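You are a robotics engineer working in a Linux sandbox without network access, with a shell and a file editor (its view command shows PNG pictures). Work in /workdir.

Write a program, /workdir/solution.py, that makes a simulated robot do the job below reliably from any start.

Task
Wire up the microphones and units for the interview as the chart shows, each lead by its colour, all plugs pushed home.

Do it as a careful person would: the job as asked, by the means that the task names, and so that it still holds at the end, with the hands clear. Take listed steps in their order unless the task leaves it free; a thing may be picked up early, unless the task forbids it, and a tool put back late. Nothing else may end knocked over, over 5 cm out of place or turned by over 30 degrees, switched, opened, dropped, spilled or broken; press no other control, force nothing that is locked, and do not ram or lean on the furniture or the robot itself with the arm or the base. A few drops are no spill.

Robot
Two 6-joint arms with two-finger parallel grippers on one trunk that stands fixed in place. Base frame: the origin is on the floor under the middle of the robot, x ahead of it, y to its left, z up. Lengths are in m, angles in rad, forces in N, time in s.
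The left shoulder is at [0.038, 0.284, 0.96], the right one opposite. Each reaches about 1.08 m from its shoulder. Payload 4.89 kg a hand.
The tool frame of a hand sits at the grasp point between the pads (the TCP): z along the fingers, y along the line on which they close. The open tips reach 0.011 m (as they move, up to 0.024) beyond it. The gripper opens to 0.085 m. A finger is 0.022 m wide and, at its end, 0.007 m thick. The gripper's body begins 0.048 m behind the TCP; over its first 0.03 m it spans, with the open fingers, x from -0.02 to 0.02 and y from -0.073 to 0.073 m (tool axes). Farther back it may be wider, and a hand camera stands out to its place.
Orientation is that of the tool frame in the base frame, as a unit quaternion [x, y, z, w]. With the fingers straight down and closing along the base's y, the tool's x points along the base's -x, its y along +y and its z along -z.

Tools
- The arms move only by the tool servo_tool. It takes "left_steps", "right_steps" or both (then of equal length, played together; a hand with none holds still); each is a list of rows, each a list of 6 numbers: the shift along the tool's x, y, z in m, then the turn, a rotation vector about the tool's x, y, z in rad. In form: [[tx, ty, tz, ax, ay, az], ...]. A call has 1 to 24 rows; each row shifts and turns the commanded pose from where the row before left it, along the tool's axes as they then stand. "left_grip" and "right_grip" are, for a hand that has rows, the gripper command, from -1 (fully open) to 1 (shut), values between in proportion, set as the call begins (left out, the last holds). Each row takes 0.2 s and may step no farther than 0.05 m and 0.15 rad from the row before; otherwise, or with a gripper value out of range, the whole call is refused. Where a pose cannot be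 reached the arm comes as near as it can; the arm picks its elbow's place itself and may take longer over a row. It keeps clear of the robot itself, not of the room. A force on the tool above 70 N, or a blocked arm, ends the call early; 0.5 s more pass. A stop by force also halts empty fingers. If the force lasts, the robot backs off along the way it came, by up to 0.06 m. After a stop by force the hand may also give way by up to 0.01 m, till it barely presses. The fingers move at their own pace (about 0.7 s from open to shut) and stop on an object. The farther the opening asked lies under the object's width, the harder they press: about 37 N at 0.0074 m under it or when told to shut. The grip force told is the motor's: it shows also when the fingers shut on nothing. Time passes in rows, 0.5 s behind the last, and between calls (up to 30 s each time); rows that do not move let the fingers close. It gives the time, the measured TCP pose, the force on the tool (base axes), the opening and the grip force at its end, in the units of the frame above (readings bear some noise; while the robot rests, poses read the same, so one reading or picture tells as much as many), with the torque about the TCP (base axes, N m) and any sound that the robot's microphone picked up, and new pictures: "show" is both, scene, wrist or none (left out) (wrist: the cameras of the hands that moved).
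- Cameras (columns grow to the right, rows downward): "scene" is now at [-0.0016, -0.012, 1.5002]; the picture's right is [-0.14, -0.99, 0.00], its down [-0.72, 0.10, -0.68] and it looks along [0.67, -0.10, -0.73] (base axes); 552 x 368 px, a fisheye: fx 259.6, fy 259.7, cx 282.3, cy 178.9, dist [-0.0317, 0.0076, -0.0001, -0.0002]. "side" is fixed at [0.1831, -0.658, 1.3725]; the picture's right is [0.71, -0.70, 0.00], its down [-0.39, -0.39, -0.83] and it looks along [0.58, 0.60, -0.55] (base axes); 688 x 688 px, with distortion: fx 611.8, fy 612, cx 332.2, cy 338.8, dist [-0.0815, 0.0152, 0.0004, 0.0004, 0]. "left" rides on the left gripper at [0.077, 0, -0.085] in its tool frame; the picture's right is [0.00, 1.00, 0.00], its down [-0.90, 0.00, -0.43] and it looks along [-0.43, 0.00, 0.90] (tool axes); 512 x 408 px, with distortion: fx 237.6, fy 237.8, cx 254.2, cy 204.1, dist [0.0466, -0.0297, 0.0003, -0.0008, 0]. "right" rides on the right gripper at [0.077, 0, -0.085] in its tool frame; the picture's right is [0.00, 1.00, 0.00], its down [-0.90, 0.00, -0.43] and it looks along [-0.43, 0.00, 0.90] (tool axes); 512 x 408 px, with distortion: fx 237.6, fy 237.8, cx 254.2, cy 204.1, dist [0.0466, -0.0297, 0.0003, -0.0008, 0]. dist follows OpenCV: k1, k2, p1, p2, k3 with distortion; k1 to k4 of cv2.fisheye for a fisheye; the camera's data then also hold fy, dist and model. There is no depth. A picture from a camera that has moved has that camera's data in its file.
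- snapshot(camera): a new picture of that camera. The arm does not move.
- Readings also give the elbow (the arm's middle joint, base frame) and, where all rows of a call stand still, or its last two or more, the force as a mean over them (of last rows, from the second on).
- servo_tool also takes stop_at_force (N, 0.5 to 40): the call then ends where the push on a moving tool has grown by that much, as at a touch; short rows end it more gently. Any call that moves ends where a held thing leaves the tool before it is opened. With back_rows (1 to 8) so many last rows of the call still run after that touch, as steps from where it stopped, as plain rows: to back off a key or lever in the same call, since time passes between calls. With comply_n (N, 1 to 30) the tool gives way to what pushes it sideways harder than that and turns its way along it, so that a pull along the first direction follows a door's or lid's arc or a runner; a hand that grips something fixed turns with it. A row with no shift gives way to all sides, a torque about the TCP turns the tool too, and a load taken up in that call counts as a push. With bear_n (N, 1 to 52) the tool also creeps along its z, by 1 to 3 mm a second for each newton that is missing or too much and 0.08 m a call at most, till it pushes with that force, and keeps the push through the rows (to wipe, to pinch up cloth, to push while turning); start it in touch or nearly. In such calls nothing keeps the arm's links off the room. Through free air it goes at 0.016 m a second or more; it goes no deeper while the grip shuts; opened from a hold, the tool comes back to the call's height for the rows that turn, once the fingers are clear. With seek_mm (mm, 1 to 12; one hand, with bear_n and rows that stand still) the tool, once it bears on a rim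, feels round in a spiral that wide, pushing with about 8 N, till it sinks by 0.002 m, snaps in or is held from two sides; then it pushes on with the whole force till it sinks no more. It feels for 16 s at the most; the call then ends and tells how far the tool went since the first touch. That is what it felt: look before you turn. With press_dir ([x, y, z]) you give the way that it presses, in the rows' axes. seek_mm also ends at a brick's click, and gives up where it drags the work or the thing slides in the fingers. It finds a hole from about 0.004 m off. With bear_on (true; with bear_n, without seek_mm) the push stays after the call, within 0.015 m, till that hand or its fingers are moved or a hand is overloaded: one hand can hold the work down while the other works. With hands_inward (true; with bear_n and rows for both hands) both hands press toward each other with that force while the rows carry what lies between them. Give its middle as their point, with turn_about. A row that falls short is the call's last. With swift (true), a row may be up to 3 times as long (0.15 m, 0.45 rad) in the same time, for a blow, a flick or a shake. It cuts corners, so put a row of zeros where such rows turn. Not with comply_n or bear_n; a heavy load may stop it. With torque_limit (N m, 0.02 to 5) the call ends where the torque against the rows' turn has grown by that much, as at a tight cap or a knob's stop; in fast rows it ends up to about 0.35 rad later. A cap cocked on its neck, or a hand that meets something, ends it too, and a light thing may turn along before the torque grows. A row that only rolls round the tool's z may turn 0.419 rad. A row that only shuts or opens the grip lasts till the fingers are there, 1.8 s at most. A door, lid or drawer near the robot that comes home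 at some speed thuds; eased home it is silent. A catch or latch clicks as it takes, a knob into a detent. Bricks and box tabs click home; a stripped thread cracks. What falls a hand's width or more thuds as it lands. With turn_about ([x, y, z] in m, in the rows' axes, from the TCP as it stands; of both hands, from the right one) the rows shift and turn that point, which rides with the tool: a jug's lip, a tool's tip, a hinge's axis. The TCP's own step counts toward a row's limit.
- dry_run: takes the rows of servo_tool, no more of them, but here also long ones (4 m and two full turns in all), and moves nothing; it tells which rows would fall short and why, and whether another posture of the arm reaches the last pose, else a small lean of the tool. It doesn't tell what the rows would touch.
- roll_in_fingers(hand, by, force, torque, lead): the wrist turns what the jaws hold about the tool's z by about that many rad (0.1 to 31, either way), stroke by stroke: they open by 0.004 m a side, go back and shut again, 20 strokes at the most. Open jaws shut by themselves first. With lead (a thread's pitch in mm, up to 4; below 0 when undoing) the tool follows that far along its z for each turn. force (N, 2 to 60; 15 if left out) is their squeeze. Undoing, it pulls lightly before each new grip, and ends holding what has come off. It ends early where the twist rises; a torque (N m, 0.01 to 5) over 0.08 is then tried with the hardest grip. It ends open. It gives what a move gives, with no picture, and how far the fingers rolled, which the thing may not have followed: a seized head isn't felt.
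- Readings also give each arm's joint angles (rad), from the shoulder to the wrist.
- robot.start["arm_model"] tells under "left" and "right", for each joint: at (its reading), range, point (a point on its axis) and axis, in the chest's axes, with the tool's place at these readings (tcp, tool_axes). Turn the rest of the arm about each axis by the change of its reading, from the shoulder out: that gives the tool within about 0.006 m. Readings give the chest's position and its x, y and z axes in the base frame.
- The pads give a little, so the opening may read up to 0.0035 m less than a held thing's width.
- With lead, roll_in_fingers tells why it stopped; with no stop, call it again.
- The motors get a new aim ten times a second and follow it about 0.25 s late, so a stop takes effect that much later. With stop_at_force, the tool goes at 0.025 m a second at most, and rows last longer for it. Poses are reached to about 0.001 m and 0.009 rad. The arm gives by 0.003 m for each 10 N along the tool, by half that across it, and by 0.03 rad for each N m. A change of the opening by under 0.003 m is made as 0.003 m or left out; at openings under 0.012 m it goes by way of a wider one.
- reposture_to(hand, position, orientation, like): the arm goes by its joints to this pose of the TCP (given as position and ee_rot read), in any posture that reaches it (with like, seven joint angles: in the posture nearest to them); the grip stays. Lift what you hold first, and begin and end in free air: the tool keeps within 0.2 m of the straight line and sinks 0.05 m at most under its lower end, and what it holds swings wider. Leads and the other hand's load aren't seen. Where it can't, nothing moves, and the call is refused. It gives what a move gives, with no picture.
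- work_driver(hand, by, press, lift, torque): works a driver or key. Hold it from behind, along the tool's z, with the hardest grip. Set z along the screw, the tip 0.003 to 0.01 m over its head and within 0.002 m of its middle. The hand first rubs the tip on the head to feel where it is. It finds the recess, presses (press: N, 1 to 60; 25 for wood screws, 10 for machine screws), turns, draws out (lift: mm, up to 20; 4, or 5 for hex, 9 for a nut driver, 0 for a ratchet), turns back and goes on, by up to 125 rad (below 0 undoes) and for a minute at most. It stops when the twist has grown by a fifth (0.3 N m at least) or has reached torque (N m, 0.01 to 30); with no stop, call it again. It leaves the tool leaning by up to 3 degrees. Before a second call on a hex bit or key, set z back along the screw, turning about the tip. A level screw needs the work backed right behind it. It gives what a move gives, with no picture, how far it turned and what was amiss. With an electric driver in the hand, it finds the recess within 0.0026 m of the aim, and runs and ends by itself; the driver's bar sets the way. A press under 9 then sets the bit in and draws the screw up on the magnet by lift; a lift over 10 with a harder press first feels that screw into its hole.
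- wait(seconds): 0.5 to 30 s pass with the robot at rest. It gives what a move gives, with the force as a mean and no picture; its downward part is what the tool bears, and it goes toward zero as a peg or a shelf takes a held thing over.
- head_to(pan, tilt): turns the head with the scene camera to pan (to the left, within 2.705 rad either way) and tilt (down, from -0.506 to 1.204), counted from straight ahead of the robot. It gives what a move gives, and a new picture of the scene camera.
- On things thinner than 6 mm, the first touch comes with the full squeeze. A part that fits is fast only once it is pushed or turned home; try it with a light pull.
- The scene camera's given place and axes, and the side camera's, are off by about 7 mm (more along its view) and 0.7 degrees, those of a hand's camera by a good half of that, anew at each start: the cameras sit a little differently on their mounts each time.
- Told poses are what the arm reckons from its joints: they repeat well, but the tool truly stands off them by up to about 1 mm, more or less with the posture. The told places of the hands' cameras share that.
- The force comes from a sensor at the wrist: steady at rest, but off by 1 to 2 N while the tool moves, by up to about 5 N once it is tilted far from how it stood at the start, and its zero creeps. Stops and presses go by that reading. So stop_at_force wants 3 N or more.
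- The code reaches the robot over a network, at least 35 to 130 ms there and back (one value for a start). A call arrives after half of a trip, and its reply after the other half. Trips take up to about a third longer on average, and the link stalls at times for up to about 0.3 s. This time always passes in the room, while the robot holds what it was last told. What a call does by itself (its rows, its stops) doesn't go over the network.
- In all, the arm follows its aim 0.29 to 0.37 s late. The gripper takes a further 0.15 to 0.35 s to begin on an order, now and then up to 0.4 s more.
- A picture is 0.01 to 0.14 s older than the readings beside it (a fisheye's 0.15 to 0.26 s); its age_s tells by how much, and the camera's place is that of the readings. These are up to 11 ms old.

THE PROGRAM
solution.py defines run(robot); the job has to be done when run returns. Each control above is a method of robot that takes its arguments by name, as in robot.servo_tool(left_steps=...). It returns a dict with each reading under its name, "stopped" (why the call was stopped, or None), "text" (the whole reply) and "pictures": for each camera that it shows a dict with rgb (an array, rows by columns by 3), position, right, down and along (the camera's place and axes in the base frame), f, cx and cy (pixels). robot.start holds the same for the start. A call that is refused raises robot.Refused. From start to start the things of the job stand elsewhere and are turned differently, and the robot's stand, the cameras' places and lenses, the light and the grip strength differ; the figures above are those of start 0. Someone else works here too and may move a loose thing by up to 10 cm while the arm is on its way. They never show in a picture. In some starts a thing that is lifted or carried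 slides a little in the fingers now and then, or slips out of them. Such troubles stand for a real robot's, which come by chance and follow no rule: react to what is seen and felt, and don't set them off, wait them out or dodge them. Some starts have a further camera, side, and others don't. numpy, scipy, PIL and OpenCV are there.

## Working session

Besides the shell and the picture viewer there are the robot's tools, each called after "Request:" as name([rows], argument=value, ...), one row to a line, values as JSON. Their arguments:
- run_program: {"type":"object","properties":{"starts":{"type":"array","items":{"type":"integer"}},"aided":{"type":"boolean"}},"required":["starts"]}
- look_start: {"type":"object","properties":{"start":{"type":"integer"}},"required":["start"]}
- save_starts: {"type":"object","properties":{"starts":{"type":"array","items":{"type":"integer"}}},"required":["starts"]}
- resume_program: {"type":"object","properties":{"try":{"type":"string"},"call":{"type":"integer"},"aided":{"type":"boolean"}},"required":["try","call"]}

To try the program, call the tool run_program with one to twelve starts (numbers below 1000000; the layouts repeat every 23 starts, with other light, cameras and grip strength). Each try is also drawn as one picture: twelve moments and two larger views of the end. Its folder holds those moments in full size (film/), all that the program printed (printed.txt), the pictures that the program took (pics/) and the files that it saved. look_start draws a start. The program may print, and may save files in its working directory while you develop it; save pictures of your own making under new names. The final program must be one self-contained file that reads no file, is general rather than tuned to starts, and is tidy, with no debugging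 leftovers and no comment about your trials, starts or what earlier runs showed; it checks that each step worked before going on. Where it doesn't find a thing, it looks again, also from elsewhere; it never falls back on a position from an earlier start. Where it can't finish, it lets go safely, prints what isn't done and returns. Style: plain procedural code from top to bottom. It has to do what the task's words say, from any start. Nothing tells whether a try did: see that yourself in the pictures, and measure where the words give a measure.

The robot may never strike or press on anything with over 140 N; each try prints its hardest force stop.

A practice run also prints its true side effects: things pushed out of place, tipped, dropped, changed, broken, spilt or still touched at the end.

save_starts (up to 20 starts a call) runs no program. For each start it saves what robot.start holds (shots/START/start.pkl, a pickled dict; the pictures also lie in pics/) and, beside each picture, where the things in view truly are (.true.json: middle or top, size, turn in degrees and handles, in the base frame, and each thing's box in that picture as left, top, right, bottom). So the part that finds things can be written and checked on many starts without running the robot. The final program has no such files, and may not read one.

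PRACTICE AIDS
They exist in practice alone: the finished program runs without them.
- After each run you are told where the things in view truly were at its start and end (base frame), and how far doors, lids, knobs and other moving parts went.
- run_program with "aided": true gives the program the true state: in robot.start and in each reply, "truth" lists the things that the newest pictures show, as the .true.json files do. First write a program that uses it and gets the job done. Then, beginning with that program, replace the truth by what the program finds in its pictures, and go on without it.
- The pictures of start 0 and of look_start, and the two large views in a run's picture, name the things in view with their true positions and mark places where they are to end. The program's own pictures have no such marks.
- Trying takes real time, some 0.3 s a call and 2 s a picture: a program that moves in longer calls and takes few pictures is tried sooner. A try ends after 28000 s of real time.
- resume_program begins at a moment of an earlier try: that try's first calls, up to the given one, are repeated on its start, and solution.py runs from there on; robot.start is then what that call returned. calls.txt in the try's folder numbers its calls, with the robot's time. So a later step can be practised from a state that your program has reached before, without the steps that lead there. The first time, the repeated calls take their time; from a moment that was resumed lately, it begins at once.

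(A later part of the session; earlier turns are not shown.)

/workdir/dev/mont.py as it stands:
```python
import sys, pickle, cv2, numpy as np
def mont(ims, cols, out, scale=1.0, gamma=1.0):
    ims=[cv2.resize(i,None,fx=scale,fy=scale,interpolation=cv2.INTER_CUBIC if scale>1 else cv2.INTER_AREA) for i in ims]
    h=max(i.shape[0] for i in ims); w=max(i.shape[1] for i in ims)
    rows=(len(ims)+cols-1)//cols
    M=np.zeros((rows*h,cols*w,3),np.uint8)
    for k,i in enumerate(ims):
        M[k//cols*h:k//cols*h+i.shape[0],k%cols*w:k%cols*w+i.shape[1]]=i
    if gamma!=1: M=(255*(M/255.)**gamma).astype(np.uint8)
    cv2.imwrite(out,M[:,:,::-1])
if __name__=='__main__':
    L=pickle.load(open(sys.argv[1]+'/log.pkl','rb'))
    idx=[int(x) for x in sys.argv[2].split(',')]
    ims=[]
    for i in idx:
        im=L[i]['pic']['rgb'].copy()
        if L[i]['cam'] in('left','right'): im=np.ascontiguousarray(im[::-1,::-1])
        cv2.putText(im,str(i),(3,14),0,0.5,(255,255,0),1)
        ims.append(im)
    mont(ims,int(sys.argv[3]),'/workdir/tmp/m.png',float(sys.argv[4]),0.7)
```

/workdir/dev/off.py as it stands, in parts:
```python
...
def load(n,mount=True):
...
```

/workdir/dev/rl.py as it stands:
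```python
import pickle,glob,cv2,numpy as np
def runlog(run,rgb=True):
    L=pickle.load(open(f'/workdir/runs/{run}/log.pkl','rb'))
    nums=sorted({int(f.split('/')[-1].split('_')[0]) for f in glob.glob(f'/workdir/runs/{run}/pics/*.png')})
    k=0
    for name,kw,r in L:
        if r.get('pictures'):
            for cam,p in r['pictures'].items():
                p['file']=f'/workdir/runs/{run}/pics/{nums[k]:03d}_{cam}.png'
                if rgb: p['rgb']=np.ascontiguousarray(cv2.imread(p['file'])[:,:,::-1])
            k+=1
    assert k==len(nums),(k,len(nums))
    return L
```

Request:
run_program(starts=[69,70,71,72,73,74,76,79,83,85,91,112])

```text
start 69: the program ran to its end; ended at 720 s after 357 calls; force stops 0; side effects: none; picture: runs/014_start69/film.png
truly, at the start (base frame, m): red patch lead middle [0.812, 0.305, 0.744]; red microphone plug middle [0.789, 0.163, 0.75], turned 179.0 degrees; red microphone plug middle [0.827, 0.162, 0.75], turned -1.0 degrees; yellow patch lead middle [0.735, 0.288, 0.744]; yellow microphone plug middle [0.718, 0.146, 0.75], turned 0.0 degrees; yellow microphone plug middle [0.752, 0.146, 0.75], turned -180.0 degrees; green patch lead middle [0.663, 0.281, 0.744]; green microphone plug middle [0.644, 0.139, 0.75], turned -1.0 degrees; green microphone plug middle [0.675, 0.138, 0.75], turned 179.0 degrees; blue patch lead middle [0.799, -0.383, 0.743]; blue jack plug middle [0.788, -0.246, 0.747], turned -3.0 degrees; blue jack plug middle [0.823, -0.248, 0.747], turned 176.0 degrees; white patch lead middle [0.739, -0.401, 0.743]; white jack plug middle [0.717, -0.265, 0.747], turned -179.0 degrees; white jack plug middle [0.752, -0.263, 0.747], turned 2.0 degrees; orange patch lead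 middle [0.635, -0.374, 0.743]
truly, at the end (base frame, m): red patch lead middle [0.874, 0.125, 0.935]; red microphone plug middle [0.87, 0.072, 0.8], turned 109.0 degrees; red microphone plug middle [0.893, 0.16, 0.8], turned -162.0 degrees; yellow patch lead middle [0.838, 0.171, 0.821]; yellow microphone plug middle [0.87, 0.028, 0.8], turned 144.0 degrees; yellow microphone plug middle [0.878, 0.252, 0.8], turned -180.0 degrees; green patch lead middle [0.85, 0.183, 0.85]; green microphone plug middle [0.871, -0.016, 0.8], turned 156.0 degrees; green microphone plug middle [0.872, 0.358, 0.8], turned 170.0 degrees; blue patch lead middle [0.891, -0.149, 0.907]; blue jack plug middle [0.871, -0.06, 0.791], turned 56.0 degrees; blue jack plug middle [0.884, -0.235, 0.791], turned -4.0 degrees; white patch lead middle [0.867, -0.221, 0.89]; white jack plug middle [0.872, -0.104, 0.791], turned 74.0 degrees; white jack plug middle [0.895, -0.333, 0.791], turned 0.0 degrees; orange patch lead middle [0.903, -0.42, 0.836]
CPU 93 END 720 seated 14 {'---': 14, 'PINCH': 0, 'cone': 0, 'SHORT': 0, 'box again': 0, 'HEARD': 0, 'GONE': 0, 'UPRIGHT': 0, 'no clear': 0}

start 70: the program ran to its end; ended at 1355 s after 670 calls; force stops 0; side effects: none; picture: runs/014_start70/film.png
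truly, at the start (base frame, m): red patch lead middle [0.81, 0.356, 0.744]; red microphone plug middle [0.787, 0.213, 0.75], turned 179.0 degrees; red microphone plug middle [0.826, 0.212, 0.75], turned -1.0 degrees; yellow patch lead middle [0.735, 0.338, 0.744]; yellow microphone plug middle [0.718, 0.196, 0.75], turned 0.0 degrees; yellow microphone plug middle [0.752, 0.196, 0.75], turned -180.0 degrees; green patch lead middle [0.676, 0.388, 0.744]; green microphone plug middle [0.644, 0.248, 0.75], turned -7.0 degrees; green microphone plug middle [0.675, 0.245, 0.75], turned 173.0 degrees; blue patch lead middle [0.854, -0.318, 0.774]; blue jack plug middle [0.806, -0.207, 0.747], turned -177.0 degrees; blue jack plug middle [0.839, -0.204, 0.747], turned 5.0 degrees; white patch lead middle [0.725, -0.369, 0.744]; white jack plug middle [0.715, -0.231, 0.747], turned 179.0 degrees; white jack plug middle [0.752, -0.232, 0.747], turned 175.0 degrees; orange patch lead middle [0.682, -0.373, 0.744]
truly, at the end (base frame, m): red patch lead middle [0.932, 0.175, 0.928]; red microphone plug middle [0.895, 0.118, 0.8], turned 123.0 degrees; red microphone plug middle [0.89, 0.217, 0.8], turned -148.0 degrees; yellow patch lead middle [0.86, 0.215, 0.824]; yellow microphone plug middle [0.9, 0.074, 0.8], turned 111.0 degrees; yellow microphone plug middle [0.883, 0.306, 0.8], turned -173.0 degrees; green patch lead middle [0.884, 0.228, 0.859]; green microphone plug middle [0.904, 0.03, 0.8], turned 139.0 degrees; green microphone plug middle [0.91, 0.407, 0.8], turned -174.0 degrees; blue patch lead middle [0.891, -0.104, 0.818]; blue jack plug middle [0.909, -0.014, 0.791], turned 95.0 degrees; blue jack plug middle [0.915, -0.203, 0.791], turned -10.0 degrees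; white patch lead middle [0.871, -0.213, 0.821]; white jack plug middle [0.913, -0.058, 0.791], turned -170.0 degrees; white jack plug middle [0.868, -0.273, 0.791], turned 102.0 degrees; orange patch lead middle [0.877, -0.309, 0.83]
Not done: the white lead is not in recorder IN.
CPU 205 END 1355 seated 13 {'---': 31, 'PINCH': 3, 'cone': 1, 'SHORT': 2, 'box again': 9, 'HEARD': 0, 'GONE': 1, 'UPRIGHT': 4, 'no clear': 1}

start 71: the program ran to its end; ended at 781 s after 385 calls; force stops 0; side effects: none; picture: runs/014_start71/film.png
truly, at the start (base frame, m): red patch lead middle [0.805, 0.289, 0.744]; red microphone plug middle [0.786, 0.146, 0.75], turned 180.0 degrees; red microphone plug middle [0.824, 0.146, 0.75], turned 0.0 degrees; yellow patch lead middle [0.735, 0.288, 0.744]; yellow microphone plug middle [0.718, 0.146, 0.75], turned 0.0 degrees; yellow microphone plug middle [0.752, 0.146, 0.75], turned -180.0 degrees; green patch lead middle [0.696, 0.339, 0.745]; green microphone plug middle [0.638, 0.206, 0.75], turned 163.0 degrees; green microphone plug middle [0.672, 0.197, 0.75], turned 168.0 degrees; blue patch lead middle [0.811, -0.377, 0.743]; blue jack plug middle [0.787, -0.241, 0.747], turned 3.0 degrees; blue jack plug middle [0.822, -0.24, 0.747], turned -178.0 degrees; white patch lead middle [0.735, -0.379, 0.743]; white jack plug middle [0.718, -0.242, 0.747], turned 179.0 degrees; white jack plug middle [0.752, -0.242, 0.747], turned 0.0 degrees; orange patch lead middle [0.664, -0.428, 0.743]
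truly, at the end (base frame, m): red patch lead middle [0.952, 0.108, 0.915]; red microphone plug middle [0.892, 0.062, 0.8], turned 128.0 degrees; red microphone plug middle [0.89, 0.144, 0.8], turned -155.0 degrees; yellow patch lead middle [0.891, 0.157, 0.837]; yellow microphone plug middle [0.89, 0.018, 0.801], turned 97.0 degrees; yellow microphone plug middle [0.943, 0.244, 0.801], turned 176.0 degrees; green patch lead middle [0.901, 0.172, 0.866]; green microphone plug middle [0.889, -0.026, 0.8], turned 152.0 degrees; green microphone plug middle [0.949, 0.355, 0.8], turned -177.0 degrees; blue patch lead middle [0.897, -0.158, 0.908]; blue jack plug middle [0.887, -0.07, 0.791], turned 63.0 degrees; blue jack plug middle [0.899, -0.242, 0.791], turned -11.0 degrees; white patch lead middle [0.86, -0.252, 0.829]; white jack plug middle [0.886, -0.114, 0.791], turned 79.0 degrees; white jack plug middle [0.881, -0.342, 0.791], turned -1.0 degrees; orange patch lead middle [0.94, -0.423, 0.905]
CPU 100 END 781 seated 14 {'---': 16, 'PINCH': 2, 'cone': 0, 'SHORT': 0, 'box again': 0, 'HEARD': 0, 'GONE': 0, 'UPRIGHT': 0, 'no clear': 0}

start 72: the program ran to its end; ended at 724 s after 352 calls; force stops 0; side effects: none; picture: runs/014_start72/film.png
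truly, at the start (base frame, m): red patch lead middle [0.805, 0.339, 0.744]; red microphone plug middle [0.786, 0.196, 0.75], turned 180.0 degrees; red microphone plug middle [0.824, 0.196, 0.75], turned 0.0 degrees; yellow patch lead middle [0.735, 0.338, 0.744]; yellow microphone plug middle [0.718, 0.196, 0.75], turned 0.0 degrees; yellow microphone plug middle [0.752, 0.196, 0.75], turned -180.0 degrees; green patch lead middle [0.672, 0.372, 0.744]; green microphone plug middle [0.647, 0.231, 0.75], turned -4.0 degrees; green microphone plug middle [0.678, 0.229, 0.75], turned 176.0 degrees; blue patch lead middle [0.805, -0.329, 0.743]; blue jack plug middle [0.787, -0.192, 0.747], turned 0.0 degrees; blue jack plug middle [0.823, -0.192, 0.747], turned 179.0 degrees; white patch lead middle [0.74, -0.32, 0.743]; white jack plug middle [0.716, -0.184, 0.747], turned -178.0 degrees; white jack plug middle [0.751, -0.182, 0.747], turned 3.0 degrees; orange patch lead middle [0.641, -0.309, 0.743]
truly, at the end (base frame, m): red patch lead middle [0.898, 0.165, 0.936]; red microphone plug middle [0.871, 0.12, 0.8], turned 125.0 degrees; red microphone plug middle [0.898, 0.205, 0.8], turned -155.0 degrees; yellow patch lead middle [0.85, 0.221, 0.817]; yellow microphone plug middle [0.872, 0.076, 0.801], turned 111.0 degrees; yellow microphone plug middle [0.873, 0.31, 0.8], turned -178.0 degrees; green patch lead middle [0.863, 0.228, 0.851]; green microphone plug middle [0.875, 0.032, 0.8], turned 139.0 degrees; green microphone plug middle [0.899, 0.396, 0.8], turned 170.0 degrees; blue patch lead middle [0.886, -0.117, 0.898]; blue jack plug middle [0.94, -0.191, 0.791], turned -10.0 degrees; blue jack plug middle [0.876, -0.013, 0.791], turned -82.0 degrees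; white patch lead middle [0.856, -0.195, 0.824]; white jack plug middle [0.878, -0.056, 0.791], turned 78.0 degrees; white jack plug middle [0.871, -0.287, 0.791], turned -9.0 degrees; orange patch lead middle [0.927, -0.361, 0.913]
CPU 93 END 724 seated 14 {'---': 14, 'PINCH': 0, 'cone': 0, 'SHORT': 0, 'box again': 0, 'HEARD': 0, 'GONE': 0, 'UPRIGHT': 0, 'no clear': 0}

start 73: the program ran to its end; ended at 765 s after 372 calls; force stops 0; side effects: none; picture: runs/014_start73/film.png
truly, at the start (base frame, m): red patch lead middle [0.805, 0.289, 0.744]; red microphone plug middle [0.786, 0.146, 0.75], turned 180.0 degrees; red microphone plug middle [0.824, 0.146, 0.75], turned 0.0 degrees; yellow patch lead middle [0.735, 0.288, 0.744]; yellow microphone plug middle [0.718, 0.146, 0.75], turned 0.0 degrees; yellow microphone plug middle [0.752, 0.146, 0.75], turned -180.0 degrees; green patch lead middle [0.668, 0.351, 0.744]; green microphone plug middle [0.645, 0.209, 0.75], turned -3.0 degrees; green microphone plug middle [0.676, 0.207, 0.75], turned 177.0 degrees; blue patch lead middle [0.81, -0.379, 0.743]; blue jack plug middle [0.799, -0.243, 0.747], turned 1.0 degrees; blue jack plug middle [0.834, -0.242, 0.747], turned -180.0 degrees; white patch lead middle [0.708, -0.4, 0.744]; white jack plug middle [0.719, -0.264, 0.747], turned 170.0 degrees; white jack plug middle [0.754, -0.267, 0.747], turned 167.0 degrees; orange patch lead middle [0.667, -0.397, 0.744]
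truly, at the end (base frame, m): red patch lead middle [0.941, 0.113, 0.918]; red microphone plug middle [0.877, 0.072, 0.8], turned 132.0 degrees; red microphone plug middle [0.893, 0.16, 0.8], turned -155.0 degrees; yellow patch lead middle [0.873, 0.176, 0.828]; yellow microphone plug middle [0.881, 0.028, 0.8], turned 109.0 degrees; yellow microphone plug middle [0.925, 0.267, 0.8], turned 178.0 degrees; green patch lead middle [0.875, 0.184, 0.857]; green microphone plug middle [0.885, -0.015, 0.8], turned 138.0 degrees; green microphone plug middle [0.909, 0.361, 0.8], turned 169.0 degrees; blue patch lead middle [0.899, -0.157, 0.903]; blue jack plug middle [0.889, -0.06, 0.791], turned 70.0 degrees; blue jack plug middle [0.912, -0.25, 0.791], turned -11.0 degrees; white patch lead middle [0.868, -0.257, 0.843]; white jack plug middle [0.893, -0.104, 0.791], turned 179.0 degrees; white jack plug middle [0.871, -0.346, 0.791], turned 123.0 degrees; orange patch lead middle [0.878, -0.355, 0.846]
CPU 99 END 765 seated 14 {'---': 15, 'PINCH': 1, 'cone': 0, 'SHORT': 0, 'box again': 0, 'HEARD': 0, 'GONE': 0, 'UPRIGHT': 0, 'no clear': 0}

start 74: the program ran to its end; ended at 717 s after 351 calls; force stops 0; side effects: none; picture: runs/014_start74/film.png
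truly, at the start (base frame, m): red patch lead middle [0.805, 0.289, 0.744]; red microphone plug middle [0.786, 0.146, 0.75], turned 180.0 degrees; red microphone plug middle [0.824, 0.146, 0.75], turned 0.0 degrees; yellow patch lead middle [0.735, 0.288, 0.744]; yellow microphone plug middle [0.718, 0.146, 0.75], turned 0.0 degrees; yellow microphone plug middle [0.752, 0.146, 0.75], turned -180.0 degrees; green patch lead middle [0.628, 0.327, 0.744]; green microphone plug middle [0.634, 0.184, 0.75], turned 8.0 degrees; green microphone plug middle [0.664, 0.188, 0.75], turned -172.0 degrees; blue patch lead middle [0.808, -0.392, 0.743]; blue jack plug middle [0.79, -0.255, 0.747], turned 0.0 degrees; blue jack plug middle [0.825, -0.255, 0.747], turned 179.0 degrees; white patch lead middle [0.727, -0.406, 0.743]; white jack plug middle [0.712, -0.268, 0.747], turned 178.0 degrees; white jack plug middle [0.747, -0.269, 0.747], turned -1.0 degrees; orange patch lead middle [0.647, -0.387, 0.743]
truly, at the end (base frame, m): red patch lead middle [0.903, 0.113, 0.933]; red microphone plug middle [0.875, 0.062, 0.8], turned 126.0 degrees; red microphone plug middle [0.889, 0.161, 0.8], turned -156.0 degrees; yellow patch lead middle [0.851, 0.163, 0.826]; yellow microphone plug middle [0.876, 0.018, 0.8], turned 109.0 degrees; yellow microphone plug middle [0.891, 0.254, 0.8], turned -177.0 degrees; green patch lead middle [0.865, 0.176, 0.856]; green microphone plug middle [0.878, -0.026, 0.8], turned 138.0 degrees; green microphone plug middle [0.896, 0.357, 0.8], turned 169.0 degrees; blue patch lead middle [0.907, -0.16, 0.904]; blue jack plug middle [0.88, -0.07, 0.791], turned 54.0 degrees; blue jack plug middle [0.891, -0.248, 0.791], turned -9.0 degrees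; white patch lead middle [0.874, -0.252, 0.834]; white jack plug middle [0.881, -0.114, 0.791], turned 102.0 degrees; white jack plug middle [0.91, -0.348, 0.791], turned 0.0 degrees; orange patch lead middle [0.964, -0.419, 0.912]
CPU 91 END 717 seated 14 {'---': 14, 'PINCH': 0, 'cone': 0, 'SHORT': 0, 'box again': 0, 'HEARD': 0, 'GONE': 0, 'UPRIGHT': 0, 'no clear': 0}

start 76: the program ran to its end; ended at 779 s after 380 calls; force stops 0; side effects: none; picture: runs/014_start76/film.png
truly, at the start (base frame, m): red patch lead middle [0.821, 0.296, 0.744]; red microphone plug middle [0.796, 0.153, 0.75], turned 178.0 degrees; red microphone plug middle [0.835, 0.152, 0.75], turned -2.0 degrees; yellow patch lead middle [0.731, 0.288, 0.744]; yellow microphone plug middle [0.719, 0.145, 0.75], turned 2.0 degrees; yellow microphone plug middle [0.753, 0.146, 0.75], turned -178.0 degrees; green patch lead middle [0.65, 0.315, 0.744]; green microphone plug middle [0.641, 0.172, 0.75], turned 3.0 degrees; green microphone plug middle [0.672, 0.173, 0.75], turned -177.0 degrees; blue patch lead middle [0.804, -0.404, 0.743]; blue jack plug middle [0.795, -0.266, 0.747], turned -3.0 degrees; blue jack plug middle [0.83, -0.268, 0.747], turned 176.0 degrees; white patch lead middle [0.728, -0.376, 0.744]; white jack plug middle [0.719, -0.238, 0.747], turned 176.0 degrees; white jack plug middle [0.754, -0.24, 0.747], turned 175.0 degrees; orange patch lead middle [0.684, -0.415, 0.745]
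truly, at the end (base frame, m): red patch lead middle [0.9, 0.122, 0.935]; red microphone plug middle [0.876, 0.071, 0.8], turned 124.0 degrees; red microphone plug middle [0.902, 0.166, 0.8], turned -156.0 degrees; yellow patch lead middle [0.851, 0.174, 0.828]; yellow microphone plug middle [0.878, 0.027, 0.8], turned 141.0 degrees; yellow microphone plug middle [0.898, 0.262, 0.8], turned 177.0 degrees; green patch lead middle [0.859, 0.184, 0.853]; green microphone plug middle [0.881, -0.017, 0.8], turned 143.0 degrees; green microphone plug middle [0.879, 0.365, 0.8], turned 174.0 degrees; blue patch lead middle [0.858, -0.166, 0.823]; blue jack plug middle [0.891, -0.246, 0.791], turned 3.0 degrees; blue jack plug middle [0.884, -0.061, 0.791], turned 44.0 degrees; white patch lead middle [0.878, -0.256, 0.844]; white jack plug middle [0.886, -0.105, 0.791], turned -84.0 degrees; white jack plug middle [0.907, -0.346, 0.791], turned 166.0 degrees; orange patch lead middle [0.896, -0.368, 0.839]
CPU 107 END 779 seated 14 {'---': 16, 'PINCH': 2, 'cone': 0, 'SHORT': 0, 'box again': 0, 'HEARD': 0, 'GONE': 0, 'UPRIGHT': 0, 'no clear': 0}

start 79: the program ran to its end; ended at 697 s after 361 calls; force stops 0; side effects: none; picture: runs/014_start79/film.png
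truly, at the start (base frame, m): red patch lead middle [0.805, 0.289, 0.744]; red microphone plug middle [0.786, 0.146, 0.75], turned 180.0 degrees; red microphone plug middle [0.824, 0.146, 0.75], turned 0.0 degrees; yellow patch lead middle [0.735, 0.288, 0.744]; yellow microphone plug middle [0.718, 0.146, 0.75], turned 0.0 degrees; yellow microphone plug middle [0.752, 0.146, 0.75], turned -180.0 degrees; green patch lead middle [0.644, 0.283, 0.744]; green microphone plug middle [0.629, 0.14, 0.75], turned 0.0 degrees; green microphone plug middle [0.66, 0.14, 0.75], turned -180.0 degrees; blue patch lead middle [0.824, -0.392, 0.743]; blue jack plug middle [0.794, -0.258, 0.747], turned 6.0 degrees; blue jack plug middle [0.829, -0.255, 0.747], turned 8.0 degrees; white patch lead middle [0.726, -0.425, 0.743]; white jack plug middle [0.722, -0.287, 0.747], turned 174.0 degrees; white jack plug middle [0.757, -0.29, 0.747], turned -5.0 degrees; orange patch lead middle [0.62, -0.396, 0.743]
truly, at the end (base frame, m): red patch lead middle [0.94, 0.106, 0.911]; red microphone plug middle [0.867, 0.072, 0.8], turned 128.0 degrees; red microphone plug middle [0.887, 0.16, 0.8], turned 177.0 degrees; yellow patch lead middle [0.844, 0.172, 0.827]; yellow microphone plug middle [0.87, 0.029, 0.801], turned 144.0 degrees; yellow microphone plug middle [0.893, 0.248, 0.8], turned 174.0 degrees; green patch lead middle [0.855, 0.179, 0.847]; green microphone plug middle [0.874, -0.015, 0.8], turned 152.0 degrees; green microphone plug middle [0.879, 0.346, 0.8], turned 170.0 degrees; blue patch lead middle [0.868, -0.159, 0.896]; blue jack plug middle [0.905, -0.242, 0.791], turned -10.0 degrees; blue jack plug middle [0.878, -0.06, 0.791], turned -34.0 degrees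; white patch lead middle [0.852, -0.229, 0.872]; white jack plug middle [0.882, -0.104, 0.791], turned 80.0 degrees; white jack plug middle [0.876, -0.344, 0.791], turned -9.0 degrees; orange patch lead middle [0.931, -0.406, 0.919]
CPU 91 END 697 seated 14 {'---': 14, 'PINCH': 0, 'cone': 0, 'SHORT': 0, 'box again': 0, 'HEARD': 0, 'GONE': 0, 'UPRIGHT': 0, 'no clear': 0}

start 83: the program ran to its end; ended at 764 s after 380 calls; force stops 0; side effects: none; picture: runs/014_start83/film.png
truly, at the start (base frame, m): red patch lead middle [0.805, 0.239, 0.744]; red microphone plug middle [0.786, 0.096, 0.75], turned 180.0 degrees; red microphone plug middle [0.824, 0.096, 0.75], turned 0.0 degrees; yellow patch lead middle [0.735, 0.238, 0.744]; yellow microphone plug middle [0.718, 0.096, 0.75], turned 0.0 degrees; yellow microphone plug middle [0.752, 0.096, 0.75], turned -180.0 degrees; green patch lead middle [0.664, 0.23, 0.744]; green microphone plug middle [0.645, 0.088, 0.75], turned -2.0 degrees; green microphone plug middle [0.676, 0.087, 0.75], turned 178.0 degrees; blue patch lead middle [0.832, -0.427, 0.743]; blue jack plug middle [0.802, -0.297, 0.747], turned 15.0 degrees; blue jack plug middle [0.836, -0.288, 0.747], turned -166.0 degrees; white patch lead middle [0.758, -0.323, 0.743]; white jack plug middle [0.729, -0.187, 0.747], turned -176.0 degrees; white jack plug middle [0.764, -0.184, 0.747], turned 5.0 degrees; orange patch lead middle [0.704, -0.422, 0.743]
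truly, at the end (base frame, m): red patch lead middle [0.946, 0.077, 0.929]; red microphone plug middle [0.925, 0.021, 0.8], turned 125.0 degrees; red microphone plug middle [0.895, 0.105, 0.8], turned -155.0 degrees; yellow patch lead middle [0.882, 0.104, 0.84]; yellow microphone plug middle [0.925, -0.023, 0.8], turned 120.0 degrees; yellow microphone plug middle [0.874, 0.205, 0.8], turned -168.0 degrees; green patch lead middle [0.899, 0.138, 0.853]; green microphone plug middle [0.925, -0.067, 0.8], turned 129.0 degrees; green microphone plug middle [0.944, 0.315, 0.8], turned 168.0 degrees; blue patch lead middle [0.958, -0.199, 0.896]; blue jack plug middle [0.925, -0.111, 0.791], turned 39.0 degrees; blue jack plug middle [0.908, -0.279, 0.791], turned 1.0 degrees; white patch lead middle [0.906, -0.291, 0.832]; white jack plug middle [0.926, -0.155, 0.791], turned 99.0 degrees; white jack plug middle [0.896, -0.391, 0.791], turned 4.0 degrees; orange patch lead middle [0.974, -0.462, 0.901]
CPU 94 END 764 seated 14 {'---': 15, 'PINCH': 0, 'cone': 1, 'SHORT': 0, 'box again': 0, 'HEARD': 0, 'GONE': 0, 'UPRIGHT': 0, 'no clear': 0}

start 85: the program ran to its end; ended at 728 s after 364 calls; force stops 0; side effects: none; picture: runs/014_start85/film.png
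truly, at the start (base frame, m): red patch lead middle [0.805, 0.289, 0.744]; red microphone plug middle [0.786, 0.146, 0.75], turned 180.0 degrees; red microphone plug middle [0.824, 0.146, 0.75], turned 0.0 degrees; yellow patch lead middle [0.735, 0.288, 0.744]; yellow microphone plug middle [0.718, 0.146, 0.75], turned 0.0 degrees; yellow microphone plug middle [0.752, 0.146, 0.75], turned -180.0 degrees; green patch lead middle [0.655, 0.295, 0.744]; green microphone plug middle [0.632, 0.153, 0.75], turned -3.0 degrees; green microphone plug middle [0.663, 0.152, 0.75], turned 177.0 degrees; blue patch lead middle [0.841, -0.393, 0.743]; blue jack plug middle [0.808, -0.273, 0.747], turned 30.0 degrees; blue jack plug middle [0.838, -0.256, 0.747], turned 29.0 degrees; white patch lead middle [0.742, -0.39, 0.743]; white jack plug middle [0.726, -0.252, 0.747], turned 82.0 degrees; white jack plug middle [0.761, -0.253, 0.747], turned 0.0 degrees; orange patch lead middle [0.615, -0.382, 0.742]
truly, at the end (base frame, m): red patch lead middle [0.942, 0.109, 0.926]; red microphone plug middle [0.897, 0.06, 0.8], turned 130.0 degrees; red microphone plug middle [0.897, 0.15, 0.8], turned -161.0 degrees; yellow patch lead middle [0.879, 0.155, 0.833]; yellow microphone plug middle [0.896, 0.016, 0.801], turned 130.0 degrees; yellow microphone plug middle [0.88, 0.255, 0.8], turned 170.0 degrees; green patch lead middle [0.874, 0.174, 0.854]; green microphone plug middle [0.895, -0.027, 0.8], turned 151.0 degrees; green microphone plug middle [0.893, 0.36, 0.8], turned 169.0 degrees; blue patch lead middle [0.927, -0.179, 0.914]; blue jack plug middle [0.922, -0.257, 0.791], turned 4.0 degrees; blue jack plug middle [0.894, -0.072, 0.791], turned 8.0 degrees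; white patch lead middle [0.87, -0.255, 0.828]; white jack plug middle [0.893, -0.116, 0.791], turned 80.0 degrees; white jack plug middle [0.893, -0.351, 0.791], turned -8.0 degrees; orange patch lead middle [0.96, -0.421, 0.907]
CPU 100 END 728 seated 14 {'---': 15, 'PINCH': 1, 'cone': 0, 'SHORT': 0, 'box again': 0, 'HEARD': 0, 'GONE': 0, 'UPRIGHT': 0, 'no clear': 0}

start 91: the program ran to its end; ended at 801 s after 405 calls; force stops 0; side effects: none; picture: runs/014_start91/film.png
truly, at the start (base frame, m): red patch lead middle [0.816, 0.262, 0.744]; red microphone plug middle [0.788, 0.12, 0.75], turned 176.0 degrees; red microphone plug middle [0.826, 0.118, 0.75], turned -4.0 degrees; yellow patch lead middle [0.735, 0.238, 0.744]; yellow microphone plug middle [0.718, 0.096, 0.75], turned 0.0 degrees; yellow microphone plug middle [0.752, 0.096, 0.75], turned -180.0 degrees; green patch lead middle [0.656, 0.237, 0.744]; green microphone plug middle [0.643, 0.094, 0.75], turned 1.0 degrees; green microphone plug middle [0.675, 0.094, 0.75], turned -179.0 degrees; blue patch lead middle [0.804, -0.421, 0.743]; blue jack plug middle [0.786, -0.285, 0.747], turned 1.0 degrees; blue jack plug middle [0.821, -0.284, 0.747], turned 179.0 degrees; white patch lead middle [0.776, -0.417, 0.745]; white jack plug middle [0.737, -0.284, 0.747], turned 25.0 degrees; white jack plug middle [0.76, -0.285, 0.75], turned -86.0 degrees; orange patch lead middle [0.694, -0.424, 0.743]
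truly, at the end (base frame, m): red patch lead middle [0.963, 0.068, 0.907]; red microphone plug middle [0.895, 0.02, 0.8], turned 133.0 degrees; red microphone plug middle [0.893, 0.105, 0.8], turned -162.0 degrees; yellow patch lead middle [0.893, 0.123, 0.834]; yellow microphone plug middle [0.895, -0.024, 0.8], turned 111.0 degrees; yellow microphone plug middle [0.958, 0.206, 0.8], turned 178.0 degrees; green patch lead middle [0.909, 0.129, 0.859]; green microphone plug middle [0.895, -0.068, 0.8], turned 142.0 degrees; green microphone plug middle [0.972, 0.3, 0.8], turned 170.0 degrees; blue patch lead middle [0.889, -0.223, 0.85]; blue jack plug middle [0.927, -0.285, 0.791], turned -11.0 degrees; blue jack plug middle [0.895, -0.112, 0.791], turned -38.0 degrees; white patch lead middle [0.858, -0.282, 0.843]; white jack plug middle [0.895, -0.156, 0.791], turned 77.0 degrees; white jack plug middle [0.89, -0.385, 0.791], turned 176.0 degrees; orange patch lead middle [0.947, -0.448, 0.918]
CPU 108 END 801 seated 14 {'---': 16, 'PINCH': 2, 'cone': 1, 'SHORT': 0, 'box again': 0, 'HEARD': 0, 'GONE': 0, 'UPRIGHT': 0, 'no clear': 0}

start 112: the program ran to its end; ended at 941 s after 450 calls; force stops 0; side effects: none; picture: runs/014_start112/film.png
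truly, at the start (base frame, m): red patch lead middle [0.805, 0.239, 0.744]; red microphone plug middle [0.786, 0.096, 0.75], turned 180.0 degrees; red microphone plug middle [0.824, 0.096, 0.75], turned 0.0 degrees; yellow patch lead middle [0.735, 0.238, 0.744]; yellow microphone plug middle [0.718, 0.096, 0.75], turned 0.0 degrees; yellow microphone plug middle [0.752, 0.096, 0.75], turned -180.0 degrees; green patch lead middle [0.639, 0.236, 0.744]; green microphone plug middle [0.632, 0.092, 0.75], turned 4.0 degrees; green microphone plug middle [0.663, 0.094, 0.75], turned -176.0 degrees; blue patch lead middle [0.819, -0.427, 0.744]; blue jack plug middle [0.812, -0.287, 0.747], turned 13.0 degrees; blue jack plug middle [0.843, -0.299, 0.749], turned -166.0 degrees; white patch lead middle [0.764, -0.436, 0.743]; white jack plug middle [0.722, -0.305, 0.747], turned -169.0 degrees; white jack plug middle [0.756, -0.298, 0.747], turned 5.0 degrees; orange patch lead middle [0.642, -0.44, 0.743]
truly, at the end (base frame, m): red patch lead middle [0.945, 0.059, 0.912]; red microphone plug middle [0.872, 0.02, 0.801], turned 122.0 degrees; red microphone plug middle [0.889, 0.1, 0.8], turned -155.0 degrees; yellow patch lead middle [0.883, 0.127, 0.846]; yellow microphone plug middle [0.876, -0.024, 0.8], turned 154.0 degrees; yellow microphone plug middle [0.976, 0.197, 0.8], turned -179.0 degrees; green patch lead middle [0.872, 0.133, 0.859]; green microphone plug middle [0.881, -0.068, 0.8], turned 152.0 degrees; green microphone plug middle [0.902, 0.316, 0.8], turned 170.0 degrees; blue patch lead middle [0.883, -0.252, 0.842]; blue jack plug middle [0.885, -0.112, 0.791], turned 15.0 degrees; blue jack plug middle [0.9, -0.288, 0.791], turned -169.0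 degrees; white patch lead middle [0.87, -0.295, 0.829]; white jack plug middle [0.89, -0.156, 0.791], turned 121.0 degrees; white jack plug middle [0.879, -0.386, 0.792], turned 6.0 degrees; orange patch lead middle [0.927, -0.368, 0.846]
CPU 136 END 941 seated 14 {'---': 18, 'PINCH': 4, 'cone': 1, 'SHORT': 1, 'box again': 0, 'HEARD': 0, 'GONE': 0, 'UPRIGHT': 0, 'no clear': 2}
```

```bash
cd /workdir; python3 dev/ns.py 014 70 from=blue | sed 's/<[0-9]* stands in[^>]*>//g' | cut -c1-700
```

```text
===== 70
175 blue: seen 1.08,1.08 close 0.838 -0.195 0.748 y95 d-0 f 1.09 | amp IN L31 R-7 3.9 23.8 0.92 1.84 |t-0.5 g14.0 ih [-1.5 -0.7 -1.2 1. ] 1.09 yaw0 c0.65 try6.0 . . . SNAP18 
199 blue: seen 1.04 close 0.797 -0.198 0.747 y109 d11 A 1.01 | mixer PHONES L45 R0 9.0 23.8 0.16 0.51 |t-0.6 g14.0 ih [2.3 -4.3 10. 0.4] 1.02 ih [-0. -0.1 -0.2 -0.1] 1.19 yaw0 c0.77 try5.5 . . . SNAP18 
226 purple: seen 1.10,1.10 close 0.697 0.089 0.748 y79 d-0 f 1.11 | mixer RETURN L45 R0 6.1 23.8 0.00 0.35 |t-0.1 g14.0 ih [-1.3 -0.1 0.6 2. ] 0.98 yaw0 c0.84 try6.0 . . SNAP15 
249 purple: seen 1.02 close 0.728 -0.009 0.748 y119 d-0 f 1.08 | link RETURN L38 R-7 3.6 23.8 0.73 1.39 |t-0.6 g13.7 ih [-1.3 -0.3 -0.3 2.1] 1.0 yaw0 c0.86 try6.1 . . . . SNAP21 
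274 orange: seen 1.30,1.08 close 0.666 -0.228 0.748 y102 d-0 f 1.11 | link IN L45 R0 6.1 23.8 0.14 0.49 |t-0.3 g14.0 ih [-1.5 -0.4 -0.1 2.1] 0.87 yaw0 c0.87 try6.1 . . . SNAP18 
298 orange: seen 1.04 close 0.703 -0.309 0.747 y141 d-2 A 1.09 | recorder OUT L45 R0 4.3 23.8 0.22 0.58 |t-0.7 g14.0 ih [0.2 0.8 0.3 1.8] 1.11 yaw0 c0.83 try5.6 . . . . SNAP21 
323 white: seen 0.94,0.89 close 0.757 -0.242 0.748 y132 d-0 f 0.85 <327 PINCH False ('pin [ 0.732 -0.214  0.748] yaw 132 dip -0 flat 0.85', 'lean 0 roll 0 depth 5.9 gap 15.6 cost 0.0> |t-0.5 g5.9 <334 resting [ 0.721 -0.262  0.748] 90 0.35>
339 white: seen 1.07,0.96 close 0.772 -0.229 0.748 y104 d-0 f 1.02 | recorder IN L38 R0 6.2 23.8 0.00 0.66 |t-0.4 g13.7 ih [-0.9 -0.5 1.3 1.7] 0.91 yaw0 c0.91 try6.4 . . . . SNAP21 
364 white: seen 0.89 close 0.76 -0.283 0.747 y153 d8 A 0.91 | mixer MAIN L45 R-7 7.0 23.8 0.28 0.63 |t-0.8 g13.7 ih [-0.1 0. -0.6 1.7] 1.05 yaw0 c0.87 try6.2 . . . . SNAP21            <395 box again recorder [ 0.896 -0.293  0.017] [ 0.546  0.888 -0.281 -0.087] [[0.622, 0.888, -0.278, -0.332], [0.48>  <395 GONE ('recorder', 'IN')>       
398 white: seen 0.78 close None
408 white: seen 0.84 close None
424 white: seen 0.87 close 0.867 -0.271 0.787 y99 d89 A 0.73 <440 UPRIGHT None> <442 box again recorder [ 0.896 -0.293  0.017] [ 0.544  0.888 -0.281 -0.087] [[0.616, 0.888, -0.278, -0.332], [0.49> <444 box again mixer [0.866 0.004 0.105] [0.961 0.865 0.006 0.105] [[0.956, 0.866, 0.005, 0.105], [0.712, 0.857, 0.>
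444 white: seen 0.85 close None
458 white: seen 0.86 close None
474 white: seen 0.86 close None
488 white: seen 0.79 <494 no clear route 0.049> SHORT@495 SHORT@498 close None
500 white: seen 0.87 close None
514 white: seen 0.79 close None
522 white: seen 0.86 close 0.865 -0.271 0.788 y103 d90 A 0.82 <540 UPRIGHT None> <542 box again recorder [ 0.896 -0.293  0.017] [ 0.546  0.888 -0.281 -0.087] [[0.619, 0.888, -0.278, -0.332], [0.48> <544 box again mixer [0.865 0.006 0.105] [0.97  0.865 0.006 0.105] [[0.966, 0.866, 0.005, 0.105], [0.713, 0.857, 0.>             
548 white: seen 0.86 close 0.868 -0.271 0.783 y-83 d90 A 0.77 <564 UPRIGHT None> <566 box again recorder [ 0.896 -0.293  0.017] [ 0.547  0.888 -0.281 -0.087] [[0.623, 0.888, -0.278, -0.332], [0.47> <568 box again mixer [0.865 0.006 0.105] [0.974 0.865 0.006 0.105] [[0.968, 0.866, 0.007, 0.105], [0.713, 0.857, 0.>
568 white: seen 0.86 close 0.873 -0.272 0.779 y28 d87 A 0.74 <584 UPRIGHT None> <586 box again recorder [ 0.896 -0.293  0.017] [ 0.541  0.888 -0.281 -0.087] [[0.614, 0.888, -0.278, -0.332], [0.49> <588 box again mixer [0.865 0.006 0.105] [0.955 0.866 0.006 0.105] [[0.954, 0.865, 0.006, 0.105], [0.71, 0.856, 0.0>
588 white: seen 0.85 close 0.874 -0.272 0.776 y-112 d89 A 0.73 <606 PINCH True ('cord [ 0.796 -0.263  0.886] yaw 10 dip 60 AIR 0.00', 'lean 40 roll 0 depth 5.0 gap 18.5 flip cost> g0.0
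613 white: seen 0.87 close None
629 white: seen 0.85 close 0.873 -0.272 0.776 y51 d89 A 0.71 <645 PINCH True ('cord [ 0.844 -0.286  0.817] yaw -33 dip -20 AIR 0.00', 'lean 0 roll 0 depth 5.0 gap 18.5 flip cos> g0.0
652 white: seen              
```

View /workdir/runs/014_start70/film.png

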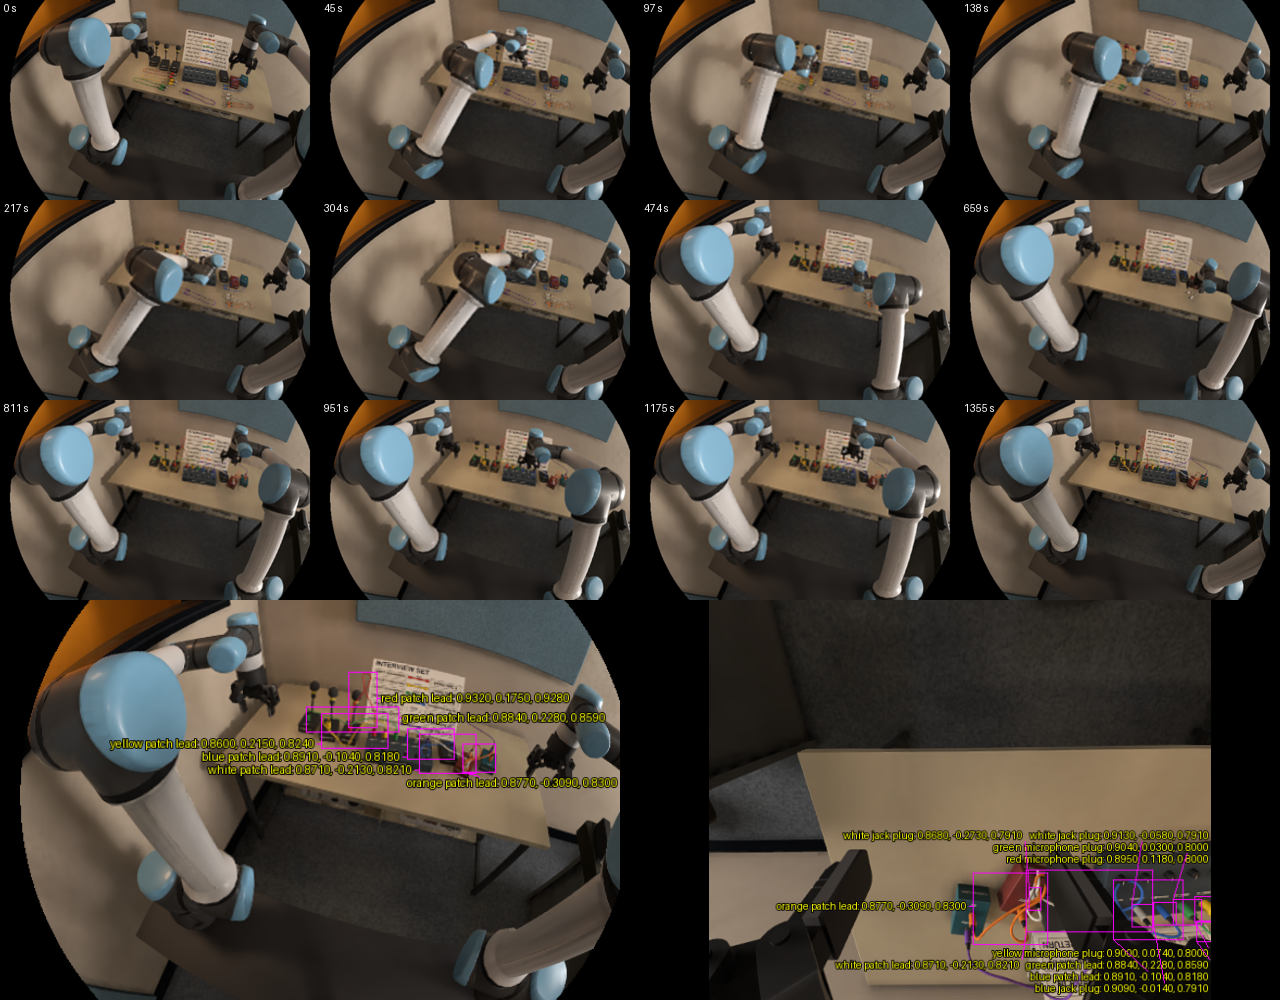

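```bash
cd /workdir && grep -E '^\[(3[5-9][0-9]) ' runs/014_start70/notes.txt | grep -v 'stands in' | cut -c1-220; cat dev/pv.py; python3 - <<'E'
import pickle,numpy as np
from scipy.spatial.transform import Rotation as Ro
L=pickle.load(open('/workdir/runs/014_start70/log.pkl','rb'))
for i in range(360,396):
    n,kw,r=L[i]
    R=Ro.from_quat(r['right_ee_rot']).as_matrix()
    print(i,len(kw.get('right_steps',[])),np.round(r['right_position'],3),'z',np.round(R[:,2],2),'x',np.round(R[:,0],2),'F',np.round(r['right_force'],1),'g',round(r['right_finger_gap']*1000),list(r['pictures']))
E
```

```text
[353 681s] in hand [-0.9 -0.5  1.3  1.7] 0.91
[353 681s] socket ('recorder', 'IN') yaw 0 [0.2 0.5 0. ] 0.91
[355 684s] try 0 0 depth 6.4 [-0.3 -0.4  1.8]
[356 686s] push 12 height 14.3 [-0.6 -0.2  8.1] False
[357 687s] push 13 height 10.3 [-1.7  0.9 17.1] False
[358 688s] push 15 height 9.5 [-5.3  0.4 24.5] False
[359 689s] push 18 height 2.2 [-5.5  0.4 19.9] False
[360 691s] push 21 height -2.4 [-5.4  0.9 30.1] True
[364 696s] --- white [('mixer', 'MAIN')]
[366 700s] plugs ['jack [ 0.76  -0.282  0.748] yaw 153 dip 9 AIR 0.89']
[368 707s] close look (([ 0.4, -0.5, -1.1]), 'jack [ 0.76  -0.283  0.747] yaw 153 dip 8 AIR 0.91')
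[368 707s] plan ('mixer', 'MAIN') lean 45 roll -7 depth 7.0 gap 23.8 cost 0.28 0.63
[371 718s] touch -0.8 [-1.2  1.9  3.7]
[374 721s] grip 0.0137 [-0.2  2.1  0.4]
[378 729s] in hand [-0.1  0.  -0.6  1.7] 1.05
[378 729s] socket ('mixer', 'MAIN') yaw 0 [0.1 2.6 0. ] 0.87
[380 732s] try 0 0 depth 6.2 [-0.3 -1.   2. ]
[381 733s] push 12 height 12.9 [-2.1 -1.6  6.9] False
[382 735s] push 13 height 10.4 [-1.3 -2.2 17.4] False
[383 736s] push 15 height 9.5 [-2.8 -2.1 23.2] False
[384 737s] push 18 height 1.4 [-4.4 -2.6 17.9] False
[385 738s] push 21 height -1.3 [-5.8 -3.8 30.4] True
[395 756s] box again recorder [ 0.896 -0.293  0.017] [ 0.546  0.888 -0.281 -0.087] [[0.622, 0.888, -0.278, -0.332], [0.489, 0.906, -0.173, -0.332]]
[395 756s] GONE ('recorder', 'IN')
[398 763s] --- white [('recorder', 'IN')]
# usage: pv.py cols scale [crop=r0,r1,c0,c1] 010_start0:12,13- ...  (nearest picture at or after the call; 'N-' = at or before)
import sys,glob,cv2,numpy as np
from mont import mont
from rl import runlog
ims=[];crop=None
for a in sys.argv[3:]:
    if a.startswith('crop='): crop=[int(x) for x in a[5:].split(',')]; continue
    r,ii=a.split(':')
    if '_' in r and 'start' not in r: r=r.replace('_','_start')
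    L=runlog(r,False)
    fs={i:list(e[2]['pictures'].values())[0]['file'] for i,e in enumerate(L) if e[2].get('pictures')}
    for i in ii.split(','):
        k=max(x for x in fs if x<=int(i[:-1])) if i.endswith('-') else min(x for x in fs if x>=int(i))
        im=cv2.imread(fs[k])[:,:,::-1]
        if 'scene' not in fs[k] and 'side' not in fs[k]: im=im[::-1,::-1]
        if crop: im=im[crop[0]:crop[1],crop[2]:crop[3]]
        im=np.ascontiguousarray(im); cv2.putText(im,f"{r.split('start')[1]}:{k}",(3,14),0,0.5,(255,255,0),1); ims.append(im)
mont(ims,int(sys.argv[1]),'/workdir/tmp/m.png',float(sys.argv[2]),0.75)
360 4 [ 0.854 -0.294  0.811] z [ 0.83  0.   -0.56] x [-0.56 -0.   -0.83] F [-5.4  0.9 30.1] g 14 []
361 4 [ 0.854 -0.294  0.812] z [ 0.81  0.01 -0.59] x [-0.59 -0.   -0.81] F [-3.5  0.9  2.9] g 14 []
362 1 [ 0.854 -0.294  0.812] z [ 0.81  0.   -0.59] x [-0.59 -0.   -0.81] F [ 0.4 -0.5  2.4] g 23 []
363 2 [ 0.823 -0.295  0.835] z [ 0.81  0.   -0.59] x [-0.59 -0.   -0.81] F [ 0.6 -0.4  2.4] g 23 []
364 4 [ 0.751 -0.295  0.889] z [ 0.81  0.   -0.59] x [-0.59 -0.   -0.81] F [ 0.5 -0.3  1.6] g 23 ['right']
365 8 [ 0.734 -0.301  0.933] z [ 0.15 -0.   -0.99] x [-0.99 -0.   -0.15] F [0.1 0.4 0.7] g 85 ['right']
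366 4 [ 0.764 -0.221  0.944] z [ 0.01 -0.   -1.  ] x [-1.   -0.   -0.01] F [ 0.2  0.8 -0.2] g 85 ['right']
367 11 [ 0.765 -0.313  0.834] z [ 0.12  0.22 -0.97] x [-0.43 -0.87 -0.25] F [0.2 0.5 0.8] g 85 ['right']
368 14 [ 0.754 -0.279  0.834] z [ 0.31 -0.15 -0.94] x [ 0.84 -0.42  0.35] F [0.4 0.  0.7] g 85 ['right']
369 23 [ 0.781 -0.301  0.82 ] z [-0.49  0.35 -0.8 ] x [-0.76  0.28  0.59] F [-0.3  2.5  0.1] g 24 []
370 5 [ 0.785 -0.298  0.785] z [-0.49  0.35 -0.8 ] x [-0.76  0.28  0.59] F [-0.2  1.9  0.7] g 24 []
371 5 [ 0.787 -0.297  0.768] z [-0.49  0.35 -0.8 ] x [-0.76  0.28  0.59] F [-1.2  1.9  3.7] g 24 []
372 2 [ 0.787 -0.297  0.77 ] z [-0.49  0.35 -0.8 ] x [-0.76  0.28  0.59] F [-0.4  2.3  0.3] g 24 []
373 1 [ 0.787 -0.297  0.77 ] z [-0.49  0.35 -0.8 ] x [-0.76  0.28  0.59] F [0.  2.1 0.5] g 14 []
374 2 [ 0.787 -0.297  0.77 ] z [-0.49  0.35 -0.8 ] x [-0.76  0.28  0.59] F [-0.2  2.1  0.4] g 14 []
375 3 [ 0.784 -0.3    0.8  ] z [-0.49  0.35 -0.8 ] x [-0.76  0.28  0.59] F [-0.6  1.8 -0.3] g 14 []
376 12 [ 0.823 -0.057  0.895] z [ 0.71  0.01 -0.7 ] x [-0.7   0.   -0.71] F [ 0.3 -5.3 -1. ] g 14 []
377 4 [ 0.893 -0.056  0.896] z [ 0.71  0.01 -0.7 ] x [-0.7  -0.   -0.71] F [ 0.1 -1.5  1.1] g 14 ['right']
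378 3 [ 0.894 -0.056  0.87 ] z [ 0.71  0.01 -0.7 ] x [-0.7  -0.   -0.71] F [ 0.2 -1.1  1.7] g 14 ['right']
379 2 [ 0.895 -0.057  0.85 ] z [ 0.71  0.   -0.71] x [-0.71 -0.   -0.71] F [ 0.2 -0.7  1.4] g 14 []
380 5 [ 0.895 -0.057  0.84 ] z [ 0.71  0.   -0.71] x [-0.71 -0.   -0.71] F [-0.3 -1.   2. ] g 14 []
381 5 [ 0.895 -0.057  0.83 ] z [ 0.71  0.   -0.7 ] x [-0.7  -0.   -0.71] F [-2.1 -1.6  6.9] g 14 []
382 4 [ 0.895 -0.057  0.827] z [ 0.72  0.01 -0.69] x [-0.69 -0.   -0.72] F [-1.3 -2.2 17.4] g 14 []
383 3 [ 0.894 -0.057  0.826] z [ 0.73  0.01 -0.69] x [-0.69 -0.   -0.73] F [-2.8 -2.1 23.2] g 14 []
384 2 [ 0.894 -0.057  0.818] z [ 0.72  0.   -0.69] x [-0.69 -0.   -0.72] F [-4.4 -2.6 17.9] g 14 []
385 4 [ 0.894 -0.056  0.815] z [ 0.73  0.   -0.68] x [-0.68 -0.   -0.73] F [-5.8 -3.8 30.4] g 14 []
386 4 [ 0.895 -0.057  0.816] z [ 0.71  0.01 -0.7 ] x [-0.7  -0.01 -0.71] F [ 0.4 -0.6  2.7] g 14 []
387 1 [ 0.895 -0.056  0.816] z [ 0.71  0.01 -0.7 ] x [-0.7  -0.01 -0.71] F [ 0.4 -0.3  2.7] g 22 []
388 2 [ 0.867 -0.057  0.844] z [ 0.71  0.01 -0.7 ] x [-0.7  -0.01 -0.71] F [ 1.2 -0.5  1.1] g 23 []
389 5 [ 0.803 -0.057  0.908] z [ 0.71  0.   -0.7 ] x [-0.7  -0.   -0.71] F [ 1.  -0.6  1.8] g 23 ['right']
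390 6 [ 0.809 -0.202  0.943] z [ 0.4   0.01 -0.92] x [-0.92 -0.01 -0.4 ] F [ 0.7 -0.1  1. ] g 85 ['right']
391 5 [ 0.769 -0.292  0.944] z [ 0.39  0.   -0.92] x [-0.92 -0.01 -0.39] F [ 0.7 -0.1  1.2] g 85 ['right']
392 6 [ 0.782 -0.342  0.943] z [ 0.35  0.19 -0.92] x [-0.8  -0.44 -0.39] F [0.1 0.2 1.1] g 85 ['right']
393 10 [ 0.781 -0.241  0.943] z [ 0.34 -0.18 -0.92] x [-0.81  0.44 -0.39] F [ 0.7 -0.4  1.1] g 85 ['right']
394 7 [ 0.814 -0.342  0.985] z [ 0.1   0.   -0.99] x [-0.99 -0.   -0.1 ] F [0.8 0.3 0.1] g 85 ['right']
395 5 [ 0.814 -0.241  0.985] z [ 0.1   0.   -0.99] x [-0.99 -0.   -0.1 ] F [ 0.  -0.3  0.9] g 85 ['right']
```

```bash
cd /workdir && python3 dev/pv.py 3 1.0 014_70:364,365,366,367,368,377,389,391,394
```

```text
(no output)
```

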